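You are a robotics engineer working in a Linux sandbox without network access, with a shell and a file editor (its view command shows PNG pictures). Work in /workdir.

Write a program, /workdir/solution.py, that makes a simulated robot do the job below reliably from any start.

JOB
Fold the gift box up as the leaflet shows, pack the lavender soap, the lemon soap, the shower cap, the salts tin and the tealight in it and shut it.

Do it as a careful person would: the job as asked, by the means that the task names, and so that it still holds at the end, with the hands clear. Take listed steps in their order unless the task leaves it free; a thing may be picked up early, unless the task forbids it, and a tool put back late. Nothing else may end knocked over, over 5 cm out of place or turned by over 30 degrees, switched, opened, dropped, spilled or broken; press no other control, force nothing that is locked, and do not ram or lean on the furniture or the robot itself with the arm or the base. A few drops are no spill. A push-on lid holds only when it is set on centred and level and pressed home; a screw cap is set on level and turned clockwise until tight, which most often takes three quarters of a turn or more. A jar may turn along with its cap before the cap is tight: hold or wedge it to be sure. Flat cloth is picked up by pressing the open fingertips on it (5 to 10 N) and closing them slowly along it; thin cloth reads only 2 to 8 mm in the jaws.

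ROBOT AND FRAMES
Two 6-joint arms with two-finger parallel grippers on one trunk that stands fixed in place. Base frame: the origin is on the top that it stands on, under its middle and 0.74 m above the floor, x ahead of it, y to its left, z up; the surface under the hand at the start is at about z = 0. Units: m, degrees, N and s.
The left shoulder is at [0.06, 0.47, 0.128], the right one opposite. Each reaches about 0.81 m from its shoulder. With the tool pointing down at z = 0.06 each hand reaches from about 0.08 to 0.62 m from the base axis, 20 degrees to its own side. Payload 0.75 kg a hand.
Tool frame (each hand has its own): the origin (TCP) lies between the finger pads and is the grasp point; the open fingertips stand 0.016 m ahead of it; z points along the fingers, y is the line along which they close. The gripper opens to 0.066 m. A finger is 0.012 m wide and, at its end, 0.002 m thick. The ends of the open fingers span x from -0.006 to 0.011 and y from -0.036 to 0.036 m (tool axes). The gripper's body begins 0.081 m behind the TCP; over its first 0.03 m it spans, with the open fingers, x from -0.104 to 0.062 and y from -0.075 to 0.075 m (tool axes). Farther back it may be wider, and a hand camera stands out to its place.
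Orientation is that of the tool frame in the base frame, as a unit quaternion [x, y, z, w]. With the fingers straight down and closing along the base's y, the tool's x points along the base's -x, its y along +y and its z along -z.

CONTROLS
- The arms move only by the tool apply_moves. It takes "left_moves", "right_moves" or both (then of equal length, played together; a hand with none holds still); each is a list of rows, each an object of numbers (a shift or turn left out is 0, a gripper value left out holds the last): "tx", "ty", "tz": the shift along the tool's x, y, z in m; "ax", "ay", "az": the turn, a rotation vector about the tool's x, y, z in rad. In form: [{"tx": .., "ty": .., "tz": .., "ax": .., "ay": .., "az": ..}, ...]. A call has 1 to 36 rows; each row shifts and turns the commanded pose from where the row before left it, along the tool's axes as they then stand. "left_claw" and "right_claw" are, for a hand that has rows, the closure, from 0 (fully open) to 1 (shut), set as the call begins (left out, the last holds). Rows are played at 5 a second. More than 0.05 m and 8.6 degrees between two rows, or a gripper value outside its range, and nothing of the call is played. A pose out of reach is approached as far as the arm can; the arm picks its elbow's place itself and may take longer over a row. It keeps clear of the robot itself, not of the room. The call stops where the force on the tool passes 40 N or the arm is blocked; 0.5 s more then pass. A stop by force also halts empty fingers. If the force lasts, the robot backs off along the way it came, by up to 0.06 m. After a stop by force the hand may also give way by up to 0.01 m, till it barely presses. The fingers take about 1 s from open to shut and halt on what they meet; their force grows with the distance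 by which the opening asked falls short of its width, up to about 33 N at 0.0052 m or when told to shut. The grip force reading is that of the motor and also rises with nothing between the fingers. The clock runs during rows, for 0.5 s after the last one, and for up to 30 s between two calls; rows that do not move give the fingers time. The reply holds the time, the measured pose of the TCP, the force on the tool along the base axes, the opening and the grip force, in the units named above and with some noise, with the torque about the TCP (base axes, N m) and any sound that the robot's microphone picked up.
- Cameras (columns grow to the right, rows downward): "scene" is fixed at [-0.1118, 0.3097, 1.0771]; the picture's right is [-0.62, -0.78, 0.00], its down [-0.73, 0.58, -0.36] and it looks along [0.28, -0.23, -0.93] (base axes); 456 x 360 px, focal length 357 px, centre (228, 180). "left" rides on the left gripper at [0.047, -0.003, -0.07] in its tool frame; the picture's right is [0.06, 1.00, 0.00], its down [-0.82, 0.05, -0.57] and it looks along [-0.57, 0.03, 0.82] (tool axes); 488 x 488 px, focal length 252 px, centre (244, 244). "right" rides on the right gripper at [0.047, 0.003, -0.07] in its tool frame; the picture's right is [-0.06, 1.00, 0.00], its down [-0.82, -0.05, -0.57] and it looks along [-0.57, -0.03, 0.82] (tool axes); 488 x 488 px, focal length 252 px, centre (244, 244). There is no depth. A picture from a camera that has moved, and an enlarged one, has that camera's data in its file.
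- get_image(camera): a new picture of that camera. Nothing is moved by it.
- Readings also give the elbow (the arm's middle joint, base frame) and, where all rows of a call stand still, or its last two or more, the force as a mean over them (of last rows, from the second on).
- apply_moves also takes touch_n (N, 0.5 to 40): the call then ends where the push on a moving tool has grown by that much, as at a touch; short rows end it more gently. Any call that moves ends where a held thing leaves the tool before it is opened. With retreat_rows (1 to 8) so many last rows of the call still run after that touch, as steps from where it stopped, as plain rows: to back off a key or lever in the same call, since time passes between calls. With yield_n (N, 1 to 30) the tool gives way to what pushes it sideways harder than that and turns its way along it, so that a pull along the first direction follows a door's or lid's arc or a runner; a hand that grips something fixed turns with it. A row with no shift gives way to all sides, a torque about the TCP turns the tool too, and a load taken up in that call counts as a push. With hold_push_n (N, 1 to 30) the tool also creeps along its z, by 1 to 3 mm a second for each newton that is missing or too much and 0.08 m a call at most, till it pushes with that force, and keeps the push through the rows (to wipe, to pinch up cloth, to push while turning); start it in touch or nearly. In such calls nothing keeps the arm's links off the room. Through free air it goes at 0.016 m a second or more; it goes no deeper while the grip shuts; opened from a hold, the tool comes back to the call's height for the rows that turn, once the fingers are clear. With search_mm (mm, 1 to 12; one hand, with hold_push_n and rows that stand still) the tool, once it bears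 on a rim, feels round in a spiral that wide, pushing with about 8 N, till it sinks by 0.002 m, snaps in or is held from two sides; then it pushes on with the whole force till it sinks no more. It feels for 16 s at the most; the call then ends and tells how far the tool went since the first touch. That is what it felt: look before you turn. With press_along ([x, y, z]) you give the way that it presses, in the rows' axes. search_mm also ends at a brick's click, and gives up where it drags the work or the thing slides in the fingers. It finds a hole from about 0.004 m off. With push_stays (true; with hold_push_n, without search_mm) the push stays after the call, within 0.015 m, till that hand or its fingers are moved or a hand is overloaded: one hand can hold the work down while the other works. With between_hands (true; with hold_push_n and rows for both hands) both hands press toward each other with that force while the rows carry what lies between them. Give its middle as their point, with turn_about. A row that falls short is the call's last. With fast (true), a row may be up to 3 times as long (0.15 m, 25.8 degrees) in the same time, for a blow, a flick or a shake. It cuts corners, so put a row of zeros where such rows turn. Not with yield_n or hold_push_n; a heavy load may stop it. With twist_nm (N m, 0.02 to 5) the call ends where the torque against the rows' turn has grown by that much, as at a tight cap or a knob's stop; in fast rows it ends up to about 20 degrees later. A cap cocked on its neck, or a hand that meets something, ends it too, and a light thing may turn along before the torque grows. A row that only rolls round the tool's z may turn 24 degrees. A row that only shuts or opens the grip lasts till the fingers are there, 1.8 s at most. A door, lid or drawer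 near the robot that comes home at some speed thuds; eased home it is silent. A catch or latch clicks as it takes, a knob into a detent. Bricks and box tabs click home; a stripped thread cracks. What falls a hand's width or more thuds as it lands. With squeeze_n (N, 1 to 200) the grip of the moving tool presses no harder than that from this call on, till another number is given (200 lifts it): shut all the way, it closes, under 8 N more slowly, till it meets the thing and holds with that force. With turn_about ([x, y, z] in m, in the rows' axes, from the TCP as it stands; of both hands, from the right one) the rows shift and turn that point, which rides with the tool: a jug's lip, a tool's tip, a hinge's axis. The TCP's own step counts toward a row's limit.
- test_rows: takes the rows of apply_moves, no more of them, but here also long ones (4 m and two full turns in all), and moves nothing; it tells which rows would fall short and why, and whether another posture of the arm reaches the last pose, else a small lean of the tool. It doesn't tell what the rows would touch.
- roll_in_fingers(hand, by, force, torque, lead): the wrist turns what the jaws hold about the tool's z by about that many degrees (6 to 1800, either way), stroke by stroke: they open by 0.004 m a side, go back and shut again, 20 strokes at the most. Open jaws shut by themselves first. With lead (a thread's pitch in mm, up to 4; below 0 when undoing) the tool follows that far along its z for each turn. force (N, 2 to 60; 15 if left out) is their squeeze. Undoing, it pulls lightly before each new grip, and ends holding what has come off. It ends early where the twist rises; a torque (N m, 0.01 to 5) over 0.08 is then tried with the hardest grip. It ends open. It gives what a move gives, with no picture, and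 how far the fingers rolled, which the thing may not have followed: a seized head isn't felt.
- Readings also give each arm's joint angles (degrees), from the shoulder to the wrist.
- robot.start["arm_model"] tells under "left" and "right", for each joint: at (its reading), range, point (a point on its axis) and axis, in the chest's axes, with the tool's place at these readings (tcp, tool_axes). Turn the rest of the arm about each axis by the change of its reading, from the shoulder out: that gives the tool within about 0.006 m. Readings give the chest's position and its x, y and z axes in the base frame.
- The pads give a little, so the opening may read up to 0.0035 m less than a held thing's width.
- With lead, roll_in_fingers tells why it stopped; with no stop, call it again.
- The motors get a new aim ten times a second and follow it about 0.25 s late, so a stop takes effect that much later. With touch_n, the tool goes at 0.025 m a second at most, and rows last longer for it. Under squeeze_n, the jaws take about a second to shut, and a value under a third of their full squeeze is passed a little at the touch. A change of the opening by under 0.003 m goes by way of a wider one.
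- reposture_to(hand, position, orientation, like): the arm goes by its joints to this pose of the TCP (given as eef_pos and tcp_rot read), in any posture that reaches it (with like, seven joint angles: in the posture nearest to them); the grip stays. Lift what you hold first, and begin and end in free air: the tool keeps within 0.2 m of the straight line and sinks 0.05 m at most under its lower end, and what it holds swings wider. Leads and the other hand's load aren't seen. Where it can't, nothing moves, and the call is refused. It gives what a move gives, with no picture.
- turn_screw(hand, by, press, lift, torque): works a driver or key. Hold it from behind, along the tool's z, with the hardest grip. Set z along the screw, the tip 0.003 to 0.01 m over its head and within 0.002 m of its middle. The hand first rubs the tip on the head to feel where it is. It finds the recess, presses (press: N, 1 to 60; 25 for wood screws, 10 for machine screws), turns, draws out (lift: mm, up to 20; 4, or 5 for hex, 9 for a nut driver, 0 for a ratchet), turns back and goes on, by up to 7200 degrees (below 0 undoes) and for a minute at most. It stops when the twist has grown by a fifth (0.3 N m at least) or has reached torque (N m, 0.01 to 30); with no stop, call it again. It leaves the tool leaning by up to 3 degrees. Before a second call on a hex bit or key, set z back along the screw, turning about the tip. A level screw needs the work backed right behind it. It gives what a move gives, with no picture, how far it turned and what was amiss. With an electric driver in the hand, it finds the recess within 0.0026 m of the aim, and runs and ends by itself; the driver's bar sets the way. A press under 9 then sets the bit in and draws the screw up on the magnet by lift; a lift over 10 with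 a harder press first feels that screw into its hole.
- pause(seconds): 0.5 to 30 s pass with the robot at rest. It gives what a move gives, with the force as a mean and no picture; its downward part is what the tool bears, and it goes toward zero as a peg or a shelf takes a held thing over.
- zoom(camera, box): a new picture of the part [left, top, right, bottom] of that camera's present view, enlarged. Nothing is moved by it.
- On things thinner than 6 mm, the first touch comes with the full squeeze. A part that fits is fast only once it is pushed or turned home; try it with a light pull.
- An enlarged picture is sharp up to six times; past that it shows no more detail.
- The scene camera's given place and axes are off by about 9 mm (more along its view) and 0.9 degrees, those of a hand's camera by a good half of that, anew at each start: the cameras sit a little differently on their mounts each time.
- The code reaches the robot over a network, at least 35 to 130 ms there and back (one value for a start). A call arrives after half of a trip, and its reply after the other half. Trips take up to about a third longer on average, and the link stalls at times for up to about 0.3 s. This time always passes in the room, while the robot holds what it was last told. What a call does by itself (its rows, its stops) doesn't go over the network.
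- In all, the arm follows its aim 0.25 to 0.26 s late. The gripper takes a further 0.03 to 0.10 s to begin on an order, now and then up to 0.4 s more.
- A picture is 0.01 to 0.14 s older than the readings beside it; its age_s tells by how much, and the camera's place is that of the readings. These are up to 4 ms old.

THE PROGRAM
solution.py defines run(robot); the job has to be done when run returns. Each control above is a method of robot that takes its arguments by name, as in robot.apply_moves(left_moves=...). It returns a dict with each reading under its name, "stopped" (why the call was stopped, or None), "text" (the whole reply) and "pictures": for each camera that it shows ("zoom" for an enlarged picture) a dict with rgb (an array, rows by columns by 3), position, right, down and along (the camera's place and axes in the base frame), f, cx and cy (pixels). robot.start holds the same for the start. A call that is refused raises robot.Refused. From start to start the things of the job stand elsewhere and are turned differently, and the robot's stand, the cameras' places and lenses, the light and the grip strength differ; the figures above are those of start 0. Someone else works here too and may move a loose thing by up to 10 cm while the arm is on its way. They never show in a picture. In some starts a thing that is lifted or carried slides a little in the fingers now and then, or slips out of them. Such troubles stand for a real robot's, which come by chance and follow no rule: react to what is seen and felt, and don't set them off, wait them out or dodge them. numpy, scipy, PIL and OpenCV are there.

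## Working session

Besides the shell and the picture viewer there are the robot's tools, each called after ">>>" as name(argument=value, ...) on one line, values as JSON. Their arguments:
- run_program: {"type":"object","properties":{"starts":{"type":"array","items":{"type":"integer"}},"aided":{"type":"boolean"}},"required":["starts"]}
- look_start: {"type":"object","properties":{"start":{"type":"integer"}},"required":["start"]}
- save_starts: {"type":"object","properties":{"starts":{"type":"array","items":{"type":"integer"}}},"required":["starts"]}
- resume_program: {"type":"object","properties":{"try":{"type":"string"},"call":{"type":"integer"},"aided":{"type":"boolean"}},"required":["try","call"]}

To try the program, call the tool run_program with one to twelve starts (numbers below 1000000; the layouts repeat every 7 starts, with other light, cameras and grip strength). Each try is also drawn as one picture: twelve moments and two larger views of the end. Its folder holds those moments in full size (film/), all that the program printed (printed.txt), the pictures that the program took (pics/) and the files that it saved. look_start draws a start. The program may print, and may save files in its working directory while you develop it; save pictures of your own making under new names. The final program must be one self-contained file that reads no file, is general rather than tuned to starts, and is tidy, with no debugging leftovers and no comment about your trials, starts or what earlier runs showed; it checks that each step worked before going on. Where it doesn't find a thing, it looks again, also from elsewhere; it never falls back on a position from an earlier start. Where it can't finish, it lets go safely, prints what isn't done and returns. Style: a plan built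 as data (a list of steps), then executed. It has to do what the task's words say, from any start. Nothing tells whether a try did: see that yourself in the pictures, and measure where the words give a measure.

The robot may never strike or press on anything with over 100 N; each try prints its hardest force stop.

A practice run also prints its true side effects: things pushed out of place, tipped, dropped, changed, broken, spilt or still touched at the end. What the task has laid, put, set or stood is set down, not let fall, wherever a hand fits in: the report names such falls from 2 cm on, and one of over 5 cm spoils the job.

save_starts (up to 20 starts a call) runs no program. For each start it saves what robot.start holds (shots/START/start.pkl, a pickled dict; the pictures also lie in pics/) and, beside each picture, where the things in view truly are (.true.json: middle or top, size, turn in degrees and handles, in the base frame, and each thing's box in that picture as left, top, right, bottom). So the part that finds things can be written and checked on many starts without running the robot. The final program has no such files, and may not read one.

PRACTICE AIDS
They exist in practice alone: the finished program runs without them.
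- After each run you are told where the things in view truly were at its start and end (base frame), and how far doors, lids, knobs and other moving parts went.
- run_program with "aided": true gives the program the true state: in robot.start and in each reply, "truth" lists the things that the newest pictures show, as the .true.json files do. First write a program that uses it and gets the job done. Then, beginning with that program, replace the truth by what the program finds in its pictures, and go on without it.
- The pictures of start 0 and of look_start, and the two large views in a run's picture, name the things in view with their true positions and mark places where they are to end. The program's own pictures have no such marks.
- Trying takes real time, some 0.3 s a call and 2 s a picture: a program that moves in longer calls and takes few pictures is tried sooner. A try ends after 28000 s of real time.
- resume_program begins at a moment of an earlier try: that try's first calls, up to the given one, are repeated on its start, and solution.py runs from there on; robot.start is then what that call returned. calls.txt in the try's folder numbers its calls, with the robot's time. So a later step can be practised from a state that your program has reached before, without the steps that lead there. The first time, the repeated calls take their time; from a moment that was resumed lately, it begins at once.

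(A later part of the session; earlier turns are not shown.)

```bash
cd /workdir; cat src/kin.py src/body.py src/card.py src/item.py src/arm.py
```

```text
import collections
import contextlib
import copy
import functools
import itertools

import cv2
import numpy as np
from scipy import ndimage
from scipy.spatial import cKDTree
from scipy.spatial.distance import cdist
from scipy.spatial.transform import Rotation

# ---------------------------------------------------------------- poses (4 x 4, may be stacked)
X, Y, Z = np.eye(3)


def vec(*a):
    return np.array(a, float)


def unit(v):
    return np.asarray(v, float) / np.linalg.norm(v)


def cos(degrees):
    return np.cos(np.radians(degrees))


def sin(degrees):
    return np.sin(np.radians(degrees))


def angle_of(y, x):
    return np.degrees(np.arctan2(y, x))


def turn(axis, degrees):
    """Rotation about the x, y or z axis (0, 1, 2)."""
    i, j = (axis + 1) % 3, (axis + 2) % 3
    R = np.zeros(np.shape(degrees) + (3, 3))
    R[..., axis, axis] = 1
    R[..., i, i] = R[..., j, j] = cos(degrees)
    R[..., j, i] = sin(degrees)
    R[..., i, j] = -R[..., j, i]
    return R


def expm(w):
    return cv2.Rodrigues(np.asarray(w, float))[0]


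def logm(R):
    return Rotation.from_matrix(R).as_rotvec()


def pose(p=(0, 0, 0), R=np.eye(3)):
    T = np.zeros(np.broadcast_shapes(np.shape(p)[:-1], np.shape(R)[:-2]) + (4, 4))
    T[..., :3, :3], T[..., :3, 3], T[..., 3, 3] = R, p, 1
    return T


def flat(x, y, yaw):
    return pose(np.stack([x, y, 0 * x], -1), turn(2, yaw))


def yaw_of(T):
    return angle_of(T[..., 1, 0], T[..., 0, 0])


def apply(T, points):
    points = np.asarray(points, float)
    if points.ndim == 1:
        return T[..., :3, :3] @ points + T[..., :3, 3]
    return points @ np.swapaxes(T[..., :3, :3], -1, -2) + T[..., None, :3, 3]


def raised(T, height):
    return pose(height * Z) @ T


def blend(a, b, step=0.03, swing=6.0):
    """Poses on the straight way from a to b, without a."""
    w, shift = logm(a[:3, :3].T @ b[:3, :3]), b[:3, 3] - a[:3, 3]
    n = max(1, int(np.ceil(max(np.linalg.norm(shift) / step, np.degrees(np.linalg.norm(w)) / swing) - 1e-6)))
    return [pose(a[:3, 3] + shift * k / n, a[:3, :3] @ expm(w * k / n)) for k in range(1, n + 1)]


def close_to(a, b, distance, degrees):
    return len(blend(a, b, distance, degrees)) == 1


# ---------------------------------------------------------------- kinematics
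SIGN = {"left": -1.0, "right": 1.0}
OTHER = {"left": "right", "right": "left"}
SHOULDER = {hand: vec(0.06, -0.47 * s, 0.128) for hand, s in SIGN.items()}
LOW, HIGH = vec(-150, -90, 20, -110, 12, -172), vec(150, 68, 172, 110, 123, 172)
STIFFNESS = vec(2.5, 3.0, 4.0, 0.8, 1.5, 0.5)  # N m per degree
TIP = 0.016
OPEN, NARROW = 0.066, 0.026


def chain(hand, q):
    """Joint points, joint axes and tool pose for six joint angles."""
    s, q = SIGN[hand], np.moveaxis(q, -1, 0)
    R2 = turn(2, s * q[0]) @ turn(1, q[1])
    R3 = R2 @ turn(1, q[2])
    R5 = R3 @ turn(2, s * q[3]) @ turn(1, q[4])
    elbow = SHOULDER[hand] + R2 @ vec(0.06, 0, 0.3)
    wrist = elbow + 0.3 * R3[..., 2]
    shoulder = SHOULDER[hand] + 0 * elbow
    points = np.stack([shoulder, shoulder, elbow, wrist, wrist, wrist], -2)
    axes = np.stack([s * Z + 0 * elbow, R2[..., 1], R2[..., 1], s * R3[..., 2], R5[..., 1], s * R5[..., 2]], -2)
    return points, axes, pose(wrist + 0.2 * R5[..., 2], R5 @ turn(2, s * q[5]))


def fk(hand, q):
    return chain(hand, q)[2]


def ik(hand, T):
    """Joint angles (elbow up) for a tool pose; a pose out of reach gives a stretched elbow."""
    s, R = SIGN[hand], T[..., :3, :3]
    w = T[..., :3, 3] - 0.2 * R[..., 2] - SHOULDER[hand]
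    upper, bend = np.hypot(0.06, 0.3), angle_of(0.06, 0.3)
    r, d = np.hypot(w[..., 0], w[..., 1]), np.linalg.norm(w, axis=-1)

    def corner(a, b, c):
        return np.degrees(np.arccos(np.clip((a * a + b * b - c * c) / (2 * a * b), -1, 1)))
    q1 = s * angle_of(w[..., 1], w[..., 0])
    q2 = angle_of(r, w[..., 2]) - corner(upper, d, 0.3) - bend
    q3 = 180 - corner(upper, 0.3, d) + bend
    M = np.swapaxes(turn(2, s * q1) @ turn(1, q2 + q3), -1, -2) @ R
    return np.stack([q1, q2, q3, s * angle_of(M[..., 1, 2], M[..., 0, 2]),
                     np.degrees(np.arccos(np.clip(M[..., 2, 2], -1, 1))),
                     s * angle_of(M[..., 2, 1], -M[..., 2, 0])], -1)


def digging(hand, q, direction):
    """How much harder a fingertip that sticks comes to press down, for each newton that the soft arm pushes it on."""
    points, axes, T = chain(hand, q)
    levers = np.cross(axes, T[..., None, :3, 3] - points)
    sink = levers[..., 2] / STIFFNESS
    return (sink * (levers * direction[..., None, :]).sum(-1)).sum(-1) / (sink * levers[..., 2]).sum(-1)


def aim(point, along, closing, at=(0, 0, TIP)):
    """Tool pose with the fingers along one direction, closing along another, and tool point `at` on a point."""
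    z = unit(along)
    y = unit(closing - z * (closing @ z))
    R = np.c_[np.cross(y, z), y, z]
    return pose(point - R @ vec(*at), R)


def leaning(toward, degrees, aside=X, aside_degrees=0):
    """Direction of fingers that point down while the wrist leans toward a side."""
    return unit(-Z - toward * np.tan(np.radians(degrees)) - aside * np.tan(np.radians(aside_degrees)))


# ---------------------------------------------------------------- clearance
FINGER = np.array([(0.002, 0.002, 0.011, 0.006), (0, 0.006, -0.004, 0.010), (-0.003, 0.011, -0.026, 0.016),
                   (-0.016, 0.016, -0.055, 0.016), (0.016, 0.016, -0.058, 0.016)])
PALM = np.array([(0, 0.045, -0.112, 0.034), (0, -0.045, -0.112, 0.034), (0, 0, -0.118, 0.04),
                 (-0.072, 0, -0.11, 0.035), (0.047, 0, -0.078, 0.02), (0, 0, -0.16, 0.042), (0, 0, -0.2, 0.045)])
FINGERS, HAND = 2 * len(FINGER), 2 * len(FINGER) + len(PALM)
MAST = [((0, 0), 0.055, 0.06), ((0, 0), 0.03, 1.3)]
STANDS = [((0, 0), 0.055, 0.03)] + [(SHOULDER[hand][:2], 0.11, 0.075) for hand in SIGN]


def with_radii(centres, radii):
    return np.concatenate([centres, np.broadcast_to(np.reshape(radii, (-1, 1)), centres.shape[:-1] + (1,))], -1)


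def hand_balls(T, width):
    """Balls (x, y, z, radius) that cover a hand: the fingers first, then the palm."""
    local = np.r_[FINGER, FINGER * (1, -1, 1, 1), PALM]
    spread = np.r_[[Y] * len(FINGER), [-Y] * len(FINGER), 0 * PALM[:, :3]] * np.asarray(width)[..., None, None] / 2
    return with_radii(apply(T, local[:, :3] + spread), local[:, 3])


def balls(hand, q, width):
    """Balls that cover a whole arm."""
    points, _, T = chain(hand, q)
    shoulder, elbow, wrist = (points[..., None, k, :] for k in (1, 2, 3))
    return np.concatenate([hand_balls(T, width),
                           with_radii(wrist + np.linspace(0.2, 1, 5)[:, None] * (elbow - wrist), 0.042),
                           with_radii(elbow + np.linspace(0.25, 0.75, 3)[:, None] * (shoulder - elbow), 0.05)], -2)


def gap(a, b):
    """For each set of balls in a, the least distance to the balls b."""
    if not len(b):
        return np.ones(a.shape[:-2])
    apart = (cdist(a.reshape(-1, 4)[:, :3], b[:, :3]) - b[:, 3]).min(1)
    return (apart.reshape(a.shape[:-1]) - a[..., 3]).min(-1)


def point_gap(a, points):
    """For each set of balls, the least distance to some points, up to 5 cm."""
    if not len(points):
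        return np.ones(a.shape[:-2])
    return (np.minimum(cKDTree(points).query(a[..., :3], distance_upper_bound=0.1)[0], 0.1) - a[..., 3]).min(-1)


def post_gap(a, xy, radius, top):
    """For each set of balls, the least distance to an upright cylinder."""
    out, up = np.hypot(a[..., 0] - xy[0], a[..., 1] - xy[1]) - radius, a[..., 2] - top
    return (np.where((out > 0) & (up > 0), np.hypot(out, up), np.maximum(out, up)) - a[..., 3]).min(-1)


def joint_room(q):
    """Room left to the joint limits; a degree counts as 2 mm."""
    return 0.002 * np.minimum(q - LOW, HIGH - q).min(-1)


def own_gap(hand, q, a):
    """Room left to the joint limits, the table, the arm's base and the mast."""
    base = SHOULDER[hand][:2]
    gaps = [joint_room(q), (a[..., FINGERS:, 2] - a[..., FINGERS:, 3]).min(-1) - 0.005,
            post_gap(a[..., :HAND, :], base, 0.12, 0.08), post_gap(a[..., :HAND, :], base, 0.08, 0.18)]
    return np.min(gaps + [post_gap(a, *post) for post in MAST], 0)


# ---------------------------------------------------------------- the blank
# Box frame: origin under the middle of the floor panel, +y toward the lid, z up.
CARD = 0.003
HX, HY, WALL = 0.1015, 0.0915, 0.053
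EAR_Y, TOP_Y, INNER_Y, LID_Y, FLAP_Y, WING_X = 0.0885, 0.1445, 0.151, 0.145, 0.3175, 0.0975


def make_panels():
    """name: (parent, point on the crease, crease axis, outline); folding up turns about the axis."""
    def both(half):
        return [(x, y) for x, y in half] + [(-x, y) for x, y in half[::-1]]
    panels = {
        "floor": (None, None, None, both([(HX, -HY), (HX, HY)])),
        "front": ("floor", (0, -HY), (-1, 0), both([(0.1028, -TOP_Y), (0.1028, -HY)])),
        "top": ("front", (0, -TOP_Y), (-1, 0), both([(0.0988, -INNER_Y), (0.0988, -TOP_Y)])),
        "inner": ("top", (0, -INNER_Y), (-1, 0), both([(0.097, -0.2025), (0.0988, -INNER_Y)])),
        "back": ("floor", (0, HY), (1, 0), both([(HX, HY), (HX, LID_Y)])),
        "lid": ("back", (0, LID_Y), (1, 0), both([(WING_X, LID_Y), (WING_X, FLAP_Y)])),
        "flap": ("lid", (0, FLAP_Y), (1, 0), both([(0.0917, FLAP_Y), (0.0802, 0.3615)])),
    }
    for s, tag in ((1, "+"), (-1, "-")):
        def put(points, t=1):
            return [(s * x, t * y) for x, y in points][::s * t]
        panels["side" + tag] = ("floor", (s * HX, 0), (0, -s),
                                put([(HX, -EAR_Y), (0.1544, -EAR_Y), (0.1544, EAR_Y), (HX, EAR_Y)]))
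        ear = [(0.1043, EAR_Y), (0.1524, EAR_Y), (0.1524, 0.1283), (0.1428, 0.1483), (0.1043, 0.1483)]
        panels["front ear" + tag] = ("side" + tag, (0, -EAR_Y), (-1, 0), put(ear, -1))
        panels["back ear" + tag] = ("side" + tag, (0, EAR_Y), (1, 0), put(ear))
        panels["wing" + tag] = ("lid", (s * WING_X, 0), (0, -s),
                                put([(WING_X, 0.1515), (0.110, 0.1555), (0.1215, 0.166), (0.132, 0.181),
                                     (0.1419, 0.200), (0.1419, 0.2925), (WING_X, 0.309)]))
    return panels


PANELS = make_panels()
NAMES = list(PANELS)
HINGES = NAMES[1:]
TABS = [[(s * 0.039, -0.2025), (s * 0.040, -0.2055), (s * 0.072, -0.2055), (s * 0.073, -0.2025)][::s] for s in (1, -1)]
PLATES = [(name, PANELS[name][3]) for name in NAMES] + [("inner", tab) for tab in TABS]


def frames(angles):
    """For each panel the pose that takes its flat coordinates into the box frame."""
    out = {"floor": np.eye(4)}
    for name, (parent, point, axis, _) in PANELS.items():
        if parent:
            R, pivot = expm(np.radians(angles.get(name, 0.0)) * vec(*axis, 0)), vec(*point, CARD / 2)
            out[name] = out[parent] @ pose(pivot - R @ pivot, R)
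    return out


def sides(outline):
    """Both ends and the outward normal of each side of an outline that runs anticlockwise."""
    ends = zip(np.array(outline), np.roll(outline, -1, 0))
    return [(a, b, unit(vec(b[1] - a[1], a[0] - b[0]))) for a, b in ends]


def inside(outline, xy):
    return np.all([(xy - a) @ normal < 0 for a, _, normal in sides(outline)], 0)


def along_sides(outline, gap):
    """Evenly spread points on an outline, each with the direction of its side."""
    counts = [round(np.linalg.norm(b - a) / gap) for a, b, _ in sides(outline)]
    return [(*(a + (b - a) * (k + 0.5) / n), *unit(b - a)) for (a, b, _), n in zip(sides(outline), counts) for k in range(n)]


def make_cover(outline, gap=0.02):
    """Points that cover a panel."""
    grid = np.mgrid[-0.16:0.16:gap, -0.21:0.37:gap].reshape(2, -1).T
    xy = np.r_[np.array(along_sides(outline, 0.015))[:, :2], grid[inside(outline, grid)], outline]
    return np.c_[xy, np.full(len(xy), CARD / 2)]


COVER = {name: make_cover(PANELS[name][3]) for name in NAMES}


def card_points(angles, names=NAMES):
    places = frames(angles)
    return np.concatenate([apply(places[name], COVER[name]) for name in names])


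def thinned(points, step=0.02):
    """Of the points in each cell of a grid, the one farthest from the box's long axis."""
    points = points[np.argsort(-np.abs(points[:, 0]) - 0.3 * np.abs(points[:, 1]))]
    cells = np.rint(points / step + (0, 0, 0.1)).astype(int) @ (1, 100, 10000)
    return points[np.unique(cells, return_index=True)[1]]


# ---------------------------------------------------------------- the items
class Item:
    """A thing to be packed; its pose lies under its middle, with x along its length."""

    def __init__(self, name, size, slot, hue, saturation, skirt):
        self.name, self.size, self.slot, self.round = name, vec(*size), vec(*slot, CARD), size[0] == size[1]
        self.hue, self.saturation, self.skirt = hue, saturation, skirt
        self.pose, self.sure = None, 0.6 if hue is None else 0.45
        self.turns = pose(R=turn(2, np.arange(0, 180, 15) if self.round else [0]))
        x, y, z = self.size / 2
        if self.round:
            self.normals = turn(2, np.arange(0, 360, 15)) @ X
            self.rim, self.cores = x * self.normals, (x - z) * self.normals[::3]
        else:
            edge = np.array(along_sides([(x, -y), (x, y), (-x, y), (-x, -y)], 0.008))
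            self.rim, self.normals = edge[:, :3] * (1, 1, 0), edge[:, [3, 2, 0]] * (1, -1, 0)
            self.cores = vec(*[(i * (x - z), j * (y - z), 0) for i in (-1, -0.33, 0.33, 1) for j in (-1, 1)])

    @property
    def balls(self):
        return with_radii(apply(self.pose, self.cores + self.size[2] / 2 * Z), 0.575 * self.size[2])


# name, size, place in the box, hue (None: white), saturation, how far down its sides the colour goes
ITEMS = [("shower cap", (0.068, 0.04, 0.018), (-0.05, -0.03), 341, 0.26, 0.018),
         ("lavender soap", (0.062, 0.042, 0.02), (-0.05, 0.036), 260, 0.35, 0.02),
         ("lemon soap", (0.062, 0.042, 0.02), (0.04, 0.038), 52, 0.6, 0.02),
         ("salts tin", (0.05, 0.05, 0.02), (0.017, -0.026), 215, 0.55, 0.006),
         ("tealight", (0.038, 0.038, 0.018), (0.068, -0.03), None, 0, 0)]


# ---------------------------------------------------------------- the arms
ROW = ("tx", "ty", "tz", "ax", "ay", "az")


class Trouble(Exception):
    """A step cannot go on as planned."""


class Moved(Trouble):
    """A thing no longer lies where a move was planned for."""


class Arm:
    """One arm: turns true tool poses into rows, allowing for joint offsets, sag and friction."""

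    def __init__(self, hand, reading):
        self.hand = hand
        self.offset, self.bias, self.push = np.zeros(6), np.zeros(6), np.zeros(3)
        self.firmness = 1.0
        self.read(reading)
        self.command, self.goal = self.raw, self.q

    def read(self, r):
        self.raw = pose(r[self.hand + "_eef_pos"], Rotation.from_quat(r[self.hand + "_tcp_rot"]).as_matrix())
        coarse, fine = np.delete(vec(*r[self.hand + "_joint angles"]), 2), ik(self.hand, self.raw)
        self.q = fine if np.abs(fine - coarse).max() < 1.5 else coarse
        self.force, self.width = vec(*r[self.hand + "_force"]), r[self.hand + "_grip_width"]

    @property
    def pose(self):
        return fk(self.hand, self.q + self.offset)

    @property
    def aim(self):
        return fk(self.hand, self.goal + self.offset)

    @property
    def balls(self):
        return balls(self.hand, self.q + self.offset, self.width)

    def lag(self, q, way):
        """Where the joints come to rest relative to their command when they arrive moving that way."""
        points, axes, T = chain(self.hand, q)
        masses = ((0.8, 0.2 * points[1] + 0.8 * points[2]), (0.8, (points[2] + points[3]) / 2),
                  (0.9, points[3] + T[:3, :3] @ vec(-0.02, 0, 0.09)))
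        load = sum(axes[1] @ np.cross(c - points[1], -9.8 * m * Z) for m, c in masses)
        friction = vec(0.17, 0.6 + 0.08 * load, 0.55, 0.15, 0.3, 0.22)
        return self.bias + vec(0, 0.2 * load - 0.5, 0, 0, 0, 0) - way * friction

    def eased(self, path):
        """The path with its last stretch slowed down, so that the soft joints do not swing past its end."""
        a, b = ik(self.hand, ([self.aim] + path)[-2]), ik(self.hand, path[-1])
        if np.abs(b - a)[:3].max() < 1.2:
            return path
        return path[:-1] + [fk(self.hand, a + share * (b - a)) for share in (0.55, 0.85)] + path[-1:]

    def rows(self, path, push):
        """For each pose of the path, and two more to settle, the rows that lead there; push is a force to exert."""
        q, commands, way = self.q, [], np.zeros(6)
        self.push, before, push = push, self.push, push * (1, 1, self.firmness)
        for k, T in enumerate(path):
            new = ik(self.hand, T) - self.offset
            way = np.clip((new - q) / 0.12, -1, 1) if np.abs(new - q).max() > 1e-6 else way
            q = new
            points, axes, _ = chain(self.hand, q)
            force = push if k else (push + before * (1, 1, self.firmness)) / 2
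            give = np.cross(axes, T[:3, 3] - points) @ force / STIFFNESS
            commands.append(fk(self.hand, q + give - self.lag(q, way)))
        give = np.cross(axes, T[:3, 3] - points) @ push / STIFFNESS
        commands += [fk(self.hand, q + give - self.lag(q, share * way)) for share in (1, 0.4)]
        self.goal = q
        groups = []
        for command in commands:
            groups.append([])
            for T in blend(self.command, command, 0.048, 8.3):
                step = np.linalg.inv(self.command) @ T
                groups[-1].append(dict(zip(ROW, map(float, np.r_[step[:3, 3], logm(step[:3, :3])]))))
                self.command = T
        return groups

    def learn(self):
        """After a move through free air: take in how far the arm fell short."""
        miss, self.firmness = self.q - self.goal, 1.0
        if np.abs(miss).max() > 2.5:
            self.command = fk(self.hand, self.q - self.lag(self.q, 0))
        else:
            self.bias += 0.5 * np.clip(miss, -1, 1)

    def halt(self):
        self.command, self.goal, self.push = self.raw, self.q, np.zeros(3)
```

```bash
cd /workdir; cat src/jobs.py src/motion.py
```

```text
# ---------------------------------------------------------------- what each step asks of the hands
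class Option:
    """One way for a hand to do its part: key poses in the box frame, and the line that it works on."""

    def __init__(self, keys, cost=0.0, line=np.nan, **details):
        self.keys, self.cost, self.line = np.array(keys), cost, line
        self.__dict__.update(details)


class Part:
    """All options of one hand in a job, and the jaws' opening at each key pose."""

    def __init__(self, options, widths, hover=0.035, scrape=0 * X):
        if not options:
            raise Trouble("there is no room for the fingers")
        self.options, self.widths, self.scrape = options, np.r_[widths[0], widths], scrape
        keys = np.array([o.keys for o in options])
        self.keys = np.concatenate([raised(keys[:, :1], hover), keys], 1)
        self.balls = hand_balls(self.keys, self.widths)
        self.cost, self.line = np.array([(o.cost, o.line) for o in options]).T

    def only(self, good):
        return Part([o for o, keep in zip(self.options, good) if keep], self.widths[1:])

    def costs(self, hand, boxes, ground, slack=0.0):
        """For each box pose and option: what it costs this hand, infinite where it cannot."""
        costs = np.full((len(boxes), len(self.options)), np.inf)
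        wrists = apply(boxes, self.keys[:, 1, :3, 3] - 0.2 * self.keys[:, 1, :3, 2])
        near = np.argwhere(np.linalg.norm(wrists - SHOULDER[hand], axis=-1) < 0.605)
        for chunk in np.array_split(near, len(near) * len(self.widths) // 2000 + 1):
            q = ik(hand, boxes[chunk[:, 0], None] @ self.keys[chunk[:, 1]])
            good = (joint_room(q).min(-1) > 0) & (np.abs(np.diff(q, axis=1)).max((1, 2), initial=0) < 120)
            a = balls(hand, q[good], self.widths)
            room = np.minimum(own_gap(hand, q[good], a), ground.gap(a) - 0.004).min(1)
            room = np.minimum(room, lookup(ground.table, a[:, 1, [0, FINGERS // 2]]).min(-1))
            cramped = np.maximum(0.26 - np.linalg.norm(a[:, 1, 0, :2] - SHOULDER[hand][:2], axis=1), 0)
            jam = np.maximum(digging(hand, q[good, 1], boxes[chunk[good, 0], :3, :3] @ self.scrape) - 0.75, 0)
            cost = 100 * np.maximum(0.015 - room, 0) + 20 * cramped + 6 * jam
            costs[tuple(chunk[good].T)] = np.where(room > -slack, cost, np.inf)
        return costs + self.cost

    def arm(self, hand, box, option, keys=slice(None)):
        """Balls that cover the arm at the key poses of an option."""
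        return balls(hand, ik(hand, box @ self.keys[option, keys]), self.widths[keys]).reshape(-1, 4)


class Job:
    """A working hand and a helping hand at the card, which passes through the given shapes.

    Each phase names the key poses of the one hand and of the other that are taken at the same time."""

    def __init__(self, work, hold, shapes, phases=((slice(None), slice(2)),)):
        points = np.concatenate([card_points(angles) for angles in shapes])
        self.card, self.phases = thinned(points), phases
        hold = hold.only(point_gap(hold.balls[:, :2], points[points[:, 2] > 0.008]).min(1) > 0.005)
        off = np.nan_to_num(np.abs(work.line[:, None] - hold.line))
        pair = np.full(off.shape, np.inf)
        for k, a in enumerate(work.balls):
            near = np.flatnonzero(off[k] < 0.031)
            apart = np.min([gap(hold.balls[near, h][:, -1], a[w].reshape(-1, 4)) for w, h in phases], 0)
            pair[k, near] = np.where(apart > 0.014, 60 * np.maximum(0.03 - apart, 0) + 20 * off[k, near], np.inf)
        useful = np.isfinite(pair).any(0)
        self.work, self.hold, self.pair = work, hold.only(useful), pair[:, useful]

    def solve(self, boxes, ground, slack=0.0):
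        """For each box pose the least cost, with the working hand and the two options that give it."""
        best, choice = np.full(len(boxes), np.inf), [None] * len(boxes)
        card = ground.card_cost(boxes, self.card, slack)
        for hand in SIGN:
            where = np.flatnonzero(np.isfinite(card))
            work = self.work.costs(hand, boxes[where], ground, slack)
            where, work = where[np.isfinite(work).any(1)], work[np.isfinite(work).any(1)]
            for k, works, holds in zip(where, work, self.hold.costs(OTHER[hand], boxes[where], ground, slack)):
                table = works[:, None] + holds + self.pair + card[k]
                for _ in range(3):
                    w, h = np.unravel_index(table.argmin(), table.shape)
                    if table[w, h] >= best[k]:
                        break
                    if all(gap(self.work.arm(hand, boxes[k], w, a), self.hold.arm(OTHER[hand], boxes[k], h, b)) > 0.012
                           for a, b in self.phases):
                        best[k], choice[k] = table[w, h], (hand, w, h)
                    table[w, h] = np.inf
        return best, choice

    def prepare(self, cell, choice):
        hand, w, h = choice
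        busy = [with_radii(apply(cell.box, self.card), 0.008),
                self.work.arm(hand, cell.box, w), self.hold.arm(OTHER[hand], cell.box, h)]
        clear_way(cell, np.concatenate(busy), cell.box)
        team = Team(cell, hand, self.work.options[w], self.hold.options[h])
        team.engage(self.work.widths[0])
        return team


def make_presses():
    """Poses of shut fingers that stand on the origin, upright or leaning, and what each costs."""
    for heading, tilt in [(0, 0)] + list(itertools.product(range(0, 360, 45), (18, 34))):
        for roll in (0, 90, 180, 270):
            T = aim(np.zeros(3), leaning(turn(2, heading) @ X, tilt), turn(2, heading + roll) @ X)
            corners = apply(T, [(x, y, TIP) for x in (-0.006, 0.009) for y in (-0.002, 0.002)])
            yield raised(T, -corners[:, 2].min()), tilt / 60


PRESSES = list(make_presses())


def pressing(spots, across=None):
    """Ways to set the shut fingertips on one of these spots; the first spots are the better ones."""
    return Part([Option([pose(spot) @ T], 0.02 * rank + cost, np.nan if across is None else spot @ across)
                 for rank, spot in enumerate(np.array(spots)) for T, cost in PRESSES], [0])


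class Lever:
    """Poses of a hand whose outer finger works on a flap that lies beyond a crease."""

    def __init__(self, crease, out, length, roll, aside=0):
        self.crease, self.out, self.length, self.roll, self.aside = vec(*crease, 0), out, length, roll, aside
        self.along = np.cross(Z, out)
        self.line = self.crease @ self.along

    def finger(self, out, height, tilt, width=OPEN):
        point = self.crease + out * self.out + (height + 0.0055 * sin(abs(self.aside))) * Z
        return aim(point, leaning(self.out, tilt, self.along, self.aside), self.roll * self.out,
                   (0.002, self.roll * width / 2, TIP))

    def through(self, width, *stops):
        """Poses from the fingertip's places (mm out from the crease, mm up) and tilts."""
        return [self.finger(out / 1000, height / 1000, tilt, width) for out, height, tilt in stops]

    def rim(self, angle, more=0.0, height=0.0, tilt=5):
        """The fingertip at the flap's cut edge."""
        radius = self.length + more
        return self.finger(radius * cos(angle), radius * sin(angle) + height, tilt)

    def face(self, angle, width=NARROW):
        """The fingertip on the flap's outer face."""
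        radius = self.length - np.interp(angle, (0, 40, 90), (0.004, 0.009, 0.012))
        return self.finger(radius * cos(angle), radius * sin(angle) + 0.001,
                           np.interp(angle, (20, 65, 150), (5, 15, 28)), width)


def flap_job(cell, fold):
    """Raise a side, a wing or the lid's flap."""
    name, angles, top = fold.name, cell.angles, fold.top
    s = -1 if name.endswith("-") else 1
    if name.startswith("side"):
        out, length, places = s * X, WALL, [(s * HX, y) for y in (0, 0.035, -0.035, 0.07, -0.07)]
        spots = [(-s * x, y, CARD) for x in (0.02, 0.045) for y in (0, 0.025, -0.025, 0.05, -0.05, 0.075, -0.075)]
    elif name.startswith("wing"):
        out, length, places = s * X, 0.0444, [(s * WING_X, y) for y in (0.245, 0.212, 0.28)]
        spots = [(-s * x, y, CARD) for x in (0.02, 0.045) for y in (0.235, 0.21, 0.26, 0.185, 0.295)]
    else:
        out, length, places = Y, 0.044, [(x, FLAP_Y) for x in (0, 0.035, -0.035)]
        spots = [(x, y, CARD) for y in (0.2, 0.16) for x in (0, 0.03, -0.03, 0.06, -0.06)]
    levers = [Lever(place, out, length, roll, aside) for place in places for roll in (1, -1) for aside in (0, 20, -20)]
    works = [Option([v.rim(0, 0.012) if angles[name] < 45 else v.face(30, OPEN), v.face(30, OPEN), v.face(65, OPEN), v.face(top)],
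                    0.05 * (k // 6) + abs(v.aside) / 25, v.line, lever=v) for k, v in enumerate(levers)]
    return Job(Part(works, [OPEN, OPEN, OPEN, NARROW], scrape=-out * (angles[name] < 4)), pressing(spots, np.cross(Z, out)),
               [{**angles, name: a} for a in (0, 20, 55, 90, top)])


def ear_pose(name, angle, roll, side=86.0):
    """An upright hand that holds an ear by its upper edge."""
    s, t = (-1 if name.endswith("-") else 1), (-1 if name.startswith("front") else 1)
    along = vec(-s * sin(angle), t * cos(angle), 0)
    root = vec(s * (HX + 0.037 * cos(side) / sin(side)), t * EAR_Y, 0.037)
    return aim(root + 0.046 * along, -Z, roll * np.cross(Z, along), (0.002, 0, TIP))


def ear_job(cell, fold):
    name, angles, top = fold.name, cell.angles, fold.top
    works = [Option([ear_pose(name, a, roll) for a in np.linspace(0, top, 6)], roll=roll) for roll in (1, -1)]
    rows = (-0.06, 0, 0.06, 0.115) + (-0.115,) * int(angles["front"] < 3)
    spots = [(x, y, CARD) for y in rows for x in (-0.065, -0.02, 0.02, 0.065)]
    return Job(Part(works, [NARROW] + [0] * 5), pressing(spots), [{**angles, name: a} for a in (0, 45, 90, top)])


def front_job(cell, fold):
    angles, works = cell.angles, []
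    for x, roll in itertools.product((0, -0.022, 0.022), (1, -1)):
        edge, wall = Lever((x, -INNER_Y), -Y, 0.0515, roll), Lever((x, -HY), -Y, 0, roll)
        keys = (wall.through(OPEN, (123, 0, 5), (113, 2, 25), (-24, 56, 15))
                + wall.through(0.045, (110, 60, 26), (0, 41, 26)) + wall.through(0, (0, 8, -8)))
        works.append(Option(keys, 5 * abs(x), wall.line, lever=edge, wall=wall))
    spots = [(x, y, CARD) for y in (0.03, 0.01, 0.055) for x in (0, -0.022, 0.022)]
    shapes = [angles] + [{**angles, "front": f, "top": t} for f, t in ((25, 0), (55, 0), (90, 0), (90, 50), (90, 150))]
    return Job(Part(works, [OPEN] * 3 + [0.045, 0.045, 0], scrape=Y), pressing(spots, X), shapes)


def wing_pose(s, angle, roll):
    """A hand that holds a wing by its upper edge while back wall and lid are raised by this angle."""
    place = frames({"back": angle, "wing+": 90, "wing-": 90})["wing+" if s > 0 else "wing-"]
    return aim(apply(place, (s * (WING_X + 0.028), 0.208, CARD / 2)), leaning(-Y, 0.45 * angle), roll * X, (0.002, 0, TIP))


def lid_shapes(angles, turns):
    return [{**angles, "back": min(a, 90), "lid": max(a - 90, 0)} for a in turns]


def on_items():
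    return pressing([(*slot, CARD + size[2]) for _, size, slot, *_ in ITEMS])


def back_job(cell, fold):
    angles, top = cell.angles, fold.top
    works = [Option([wing_pose(s, a, roll) for a in np.linspace(0, top, 4)], side=s, roll=roll)
             for s in (1, -1) for roll in (1, -1)]
    return Job(Part(works, [NARROW, 0, 0, NARROW]), on_items(), lid_shapes(angles, (0, 30, top)))


def lid_pose(option, angle, out=0.0, up=0.0):
    """Shut fingertips behind the lid, when back wall and lid together have turned by this angle."""
    back = np.interp(angle, (0, 40, 90, 135, 150, 165, 182), (0.01, 0.016, 0.03, 0.04, 0.06, 0.072, 0.076))
    point = apply(frames(lid_shapes({}, [angle])[0])["lid"], (option.x, FLAP_Y - back, 0)) + (0, out, up)
    return aim(point, leaning(Y, option.tilt), option.roll * X, (0.008 if option.roll < 0 else -0.006, 0, TIP))


def guide_pose(press, angle, flap):
    """Fingertips, turned as in a pressing pose, on the outer face of the lid's flap."""
    place = frames({**lid_shapes({}, [angle])[0], "flap": flap})["flap"]
    point = apply(place, (np.clip(press[0, 3], -0.04, 0.04), FLAP_Y + 0.027, 0))
    corners = vec(*[(x, y, TIP) for x in (-0.006, 0.009) for y in (-0.002, 0.002)]) @ press[:3, :3].T
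    return pose(point - corners[np.argmax(corners[:, 1])] * (0, 1, 1), press[:3, :3])


def guide_wait(press):
    return pose((0, -0.07, 0.012)) @ guide_pose(press, 155, 50)


def lid_job(cell, fold):
    start, works = cell.angles["back"] + cell.angles["lid"], []
    for x, (roll, tilt) in itertools.product((0, 0.04, -0.04), ((-1, 30), (-1, 38), (1, 38))):
        way = Option([], x=x, roll=roll, tilt=tilt)
        keys = [lid_pose(way, start, 0.048, 0.02), lid_pose(way, start, 0.04, -0.018)]
        keys += [lid_pose(way, a) for a in (50, 80, 105, 135, 160, fold.top)]
        works.append(Option(keys, 5 * abs(x) + 0.1 * roll + 0.1, x=x, roll=roll, tilt=tilt))
    holds = [Option([T, guide_wait(T), guide_pose(T, 160, 104)], option.cost)
             for option in on_items().options for T in option.keys if T[1, 2] > 0.5]
    return Job(Part(works, [0] * 8), Part(holds, [0] * 3), lid_shapes(cell.angles, (start, 60, 90, 105)),
               ((slice(6), slice(2)), (slice(7, 8), slice(2, 4))))


# ---------------------------------------------------------------- moving both arms
REST = vec(0, -25, 105, 0, 95, 0)
NONE = np.zeros(3)


class Motion:
    """The robot's arms, among the things that are believed to be on the table."""

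    def __init__(self, robot):
        self.robot, self.reply, self.clicks = robot, robot.start, 0
        self.arms = {hand: Arm(hand, robot.start) for hand in SIGN}
        self.box, self.angles, self.items, self.ground = np.eye(4), dict.fromkeys(NAMES, 0.0), {}, None
        self.chance = np.random.default_rng(0)

    def take(self, reply):
        self.reply = reply
        self.clicks += reply["text"].count("click")
        for arm in self.arms.values():
            arm.read(reply)

    def play(self, paths, push=None, claw=None, carrying=False, **limits):
        """Lead hands along their paths together; push gives forces (N) and claw the jaws' openings (m)."""
        paths = {hand: self.arms[hand].eased(list(path)) for hand, path in paths.items()}
        length = max(len(path) for path in paths.values())
        groups = {hand: self.arms[hand].rows(path + [path[-1]] * (length - len(path)), (push or {}).get(hand, NONE))
                  for hand, path in paths.items()}
        rows = {hand: [] for hand in paths}
        for step in zip(*groups.values()):
            for hand, group in zip(groups, step):
                rows[hand] += group + [{}] * (max(map(len, step)) - len(group))
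        claws = {hand + "_claw": float(np.clip(1 - width / OPEN, 0, 1)) for hand, width in (claw or {}).items()}
        for k in range(0, max(map(len, rows.values())), 36):
            moves = {hand + "_moves": rows[hand][k:k + 36] for hand in rows}
            self.take(self.robot.apply_moves(**moves, **claws, **limits))
            if "out of reach" in self.reply["text"]:
                for hand in paths:
                    self.arms[hand].halt()
                raise Trouble("a pose was out of reach")
            if self.reply["stopped"]:
                pushing = {hand: (arm.aim, arm.push) for hand, arm in self.arms.items() if arm.push.any()}
                for arm in self.arms.values():
                    arm.halt()
                if "left the tool" not in self.reply["stopped"] or carrying:
                    raise Trouble(self.reply["stopped"])
                ends = {hand: [T] for hand, (T, _) in pushing.items()} | {hand: paths[hand][-1:] for hand in paths}
                return self.play(ends, {hand: force for hand, (_, force) in pushing.items()}, claw, True)

    def go(self, hand, goal, step=0.03, push=NONE, **limits):
        self.play({hand: blend(self.arms[hand].aim, goal, step)}, {hand: push}, **limits)

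    def jaws(self, hand, width, rows=3, **limits):
        self.play({hand: [self.arms[hand].aim] * rows}, None, {hand: width}, **limits)

    def wait(self, seconds):
        self.take(self.robot.pause(seconds=seconds))

    def press(self, goals):
        """Set fingertips down on something firm, and take in how hard they come to press."""
        self.play({hand: blend(self.arms[hand].aim, T, 0.012) for hand, T in goals.items()}, dict.fromkeys(goals, -3 * Z))
        self.play({hand: [T] for hand, T in goals.items()}, dict.fromkeys(goals, -12 * Z))
        for hand in goals:
            self.arms[hand].firmness *= np.clip(15 / max(self.arms[hand].force[2], 1), 0.7, 1.25)

    def let_up(self):
        """Lift the hands that press on the card."""
        paths = {hand: blend(arm.aim, raised(arm.aim, 0.035), 0.018) for hand, arm in self.arms.items() if arm.push.any()}
        if paths:
            self.play(paths)

    def back_off(self):
        """After a stop: lift the hands that are down among the things."""
        for hand, arm in self.arms.items():
            if arm.pose[2, 3] < 0.13:
                self.go(hand, raised(arm.aim, 0.07), 0.015)

    def placed(self):
        return [item for item in self.items.values() if item.pose is not None]

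    def item_balls(self, without=None):
        return np.concatenate([np.zeros((0, 4))] + [item.balls for item in self.placed() if item is not without])

    def holds(self, item):
        """Whether an item lies within the walls."""
        x, y, z = apply(np.linalg.inv(self.box), item.pose[:3, 3])
        return self.angles["front"] > 80 and abs(x) < HX - 0.012 and abs(y) < HY - 0.015 and z < 0.03

    def contents(self):
        """Points on top of the packed items, in the box frame."""
        tops = [item.balls[:, :3] + 0.008 * Z for item in self.placed() if self.holds(item)]
        return apply(np.linalg.inv(self.box), np.concatenate([np.zeros((0, 3))] + tops))

    def route(self, hand, goal, width, load):
        """A path through free air, or None: straight up, across by the joints, and straight down."""
        arm, other = self.arms[hand], self.arms[OTHER[hand]].balls
        items, card = self.item_balls(load), apply(self.box, card_points(self.angles))
        carried = np.zeros((0, 4)) if load is None else vec((0.014, 0, 0.004, 0.026), (-0.014, 0, 0.004, 0.026))

        def room(q, skip=0):
            a = balls(hand, q, width)
            b = np.concatenate([with_radii(apply(fk(hand, q), carried[:, :3]), carried[:, 3]), a], 1)
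            b = b[:, skip and skip + len(carried):]
            return np.min([own_gap(hand, q, a), gap(a, other) - 0.015, self.ground.gap(b) - 0.004, gap(b, items) - 0.005,
                           point_gap(b, card) - 0.008, (b[..., 2] - b[..., 3]).min(1) - 0.005], 0)

        def ladder(T):
            """Joint angles on the way straight up from a pose, as far as that way is clear."""
            q = ik(hand, np.array([raised(T, h) for h in np.arange(0, 0.3, 0.02)]))
            clear = room(q, FINGERS)
            return q[:np.argmax(np.r_[clear, -1] < min(clear[0], 0) - 0.004)]

        def across(a, b):
            n = max(len(blend(fk(hand, a), fk(hand, b), 0.042, 7.2)), int(np.abs(b - a).max() / 7.2) + 1)
            return a + (b - a) * np.arange(1, n + 1)[:, None] / n

        if gap(balls(hand, ik(hand, goal), width), other) < 0.008:
            return None
        up, down = ladder(arm.aim), ladder(goal)
        least = min(0, room(up[:1], FINGERS)[0], room(down[:1], FINGERS)[0]) - 0.003
        ends = list(itertools.product(np.flatnonzero(room(up) > least), np.flatnonzero(room(down) > least)))
        ends.sort(key=lambda e: e[0] + e[1] + 0.5 * abs(e[0] - e[1]))
        tries = [(end, 0) for end in ends[:40:2] + ends[40::9]]
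        tries += [(ends[self.chance.integers(len(ends))], 6 + k / 12) for k in range(300 if ends else 0)]
        for (i, j), spread in tries:
            via = (up[i] + down[j]) / 2 + spread * self.chance.normal(size=6) * (1, 1, 1, 0.5, 1, 1)
            via[1] -= spread / 2
            middle = np.r_[across(up[i], via), across(via, down[j])] if spread else across(up[i], down[j])
            stops = np.r_[up[i:i + 1], middle]
            if room(np.r_[middle, (stops[1:] + stops[:-1]) / 2]).min() > least:
                return list(fk(hand, np.r_[up[i:0:-2][::-1], middle, down[:j][::2][::-1]][:-1])) + [goal]
        return None

    def travel(self, hand, goal, claw=None, load=None):
        """Go to a pose through free air; the other arm makes way if it has to."""
        arm, other = self.arms[hand], OTHER[hand]
        width = max(arm.width, claw or 0)
        path = self.route(hand, goal, width, load)
        if path is None and np.abs(self.arms[other].goal - REST).max() > 8:
            away = self.route(other, fk(other, REST), self.arms[other].width, None)
            if away:
                self.play({other: away})
                path = self.route(hand, goal, width, load)
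        if path is None:
            raise Trouble("no free way for the %s hand" % hand)
        self.play({hand: path}, None, None if claw is None else {hand: claw}, load is not None)
        arm.learn()

    def bring(self, goals):
        """Bring hands to their poses, each with its opening; the one whose place is free goes first."""
        self.let_up()
        order = sorted(goals, key=lambda h: gap(balls(h, ik(h, goals[h][0]), OPEN), self.arms[OTHER[h]].balls) < 0.02)
        for hand in order * 2:
            if not close_to(self.arms[hand].aim, goals[hand][0], 0.003, 1):
                self.travel(hand, *goals[hand])

    def rest(self):
        self.bring({hand: (fk(hand, REST), None) for hand in SIGN})
```

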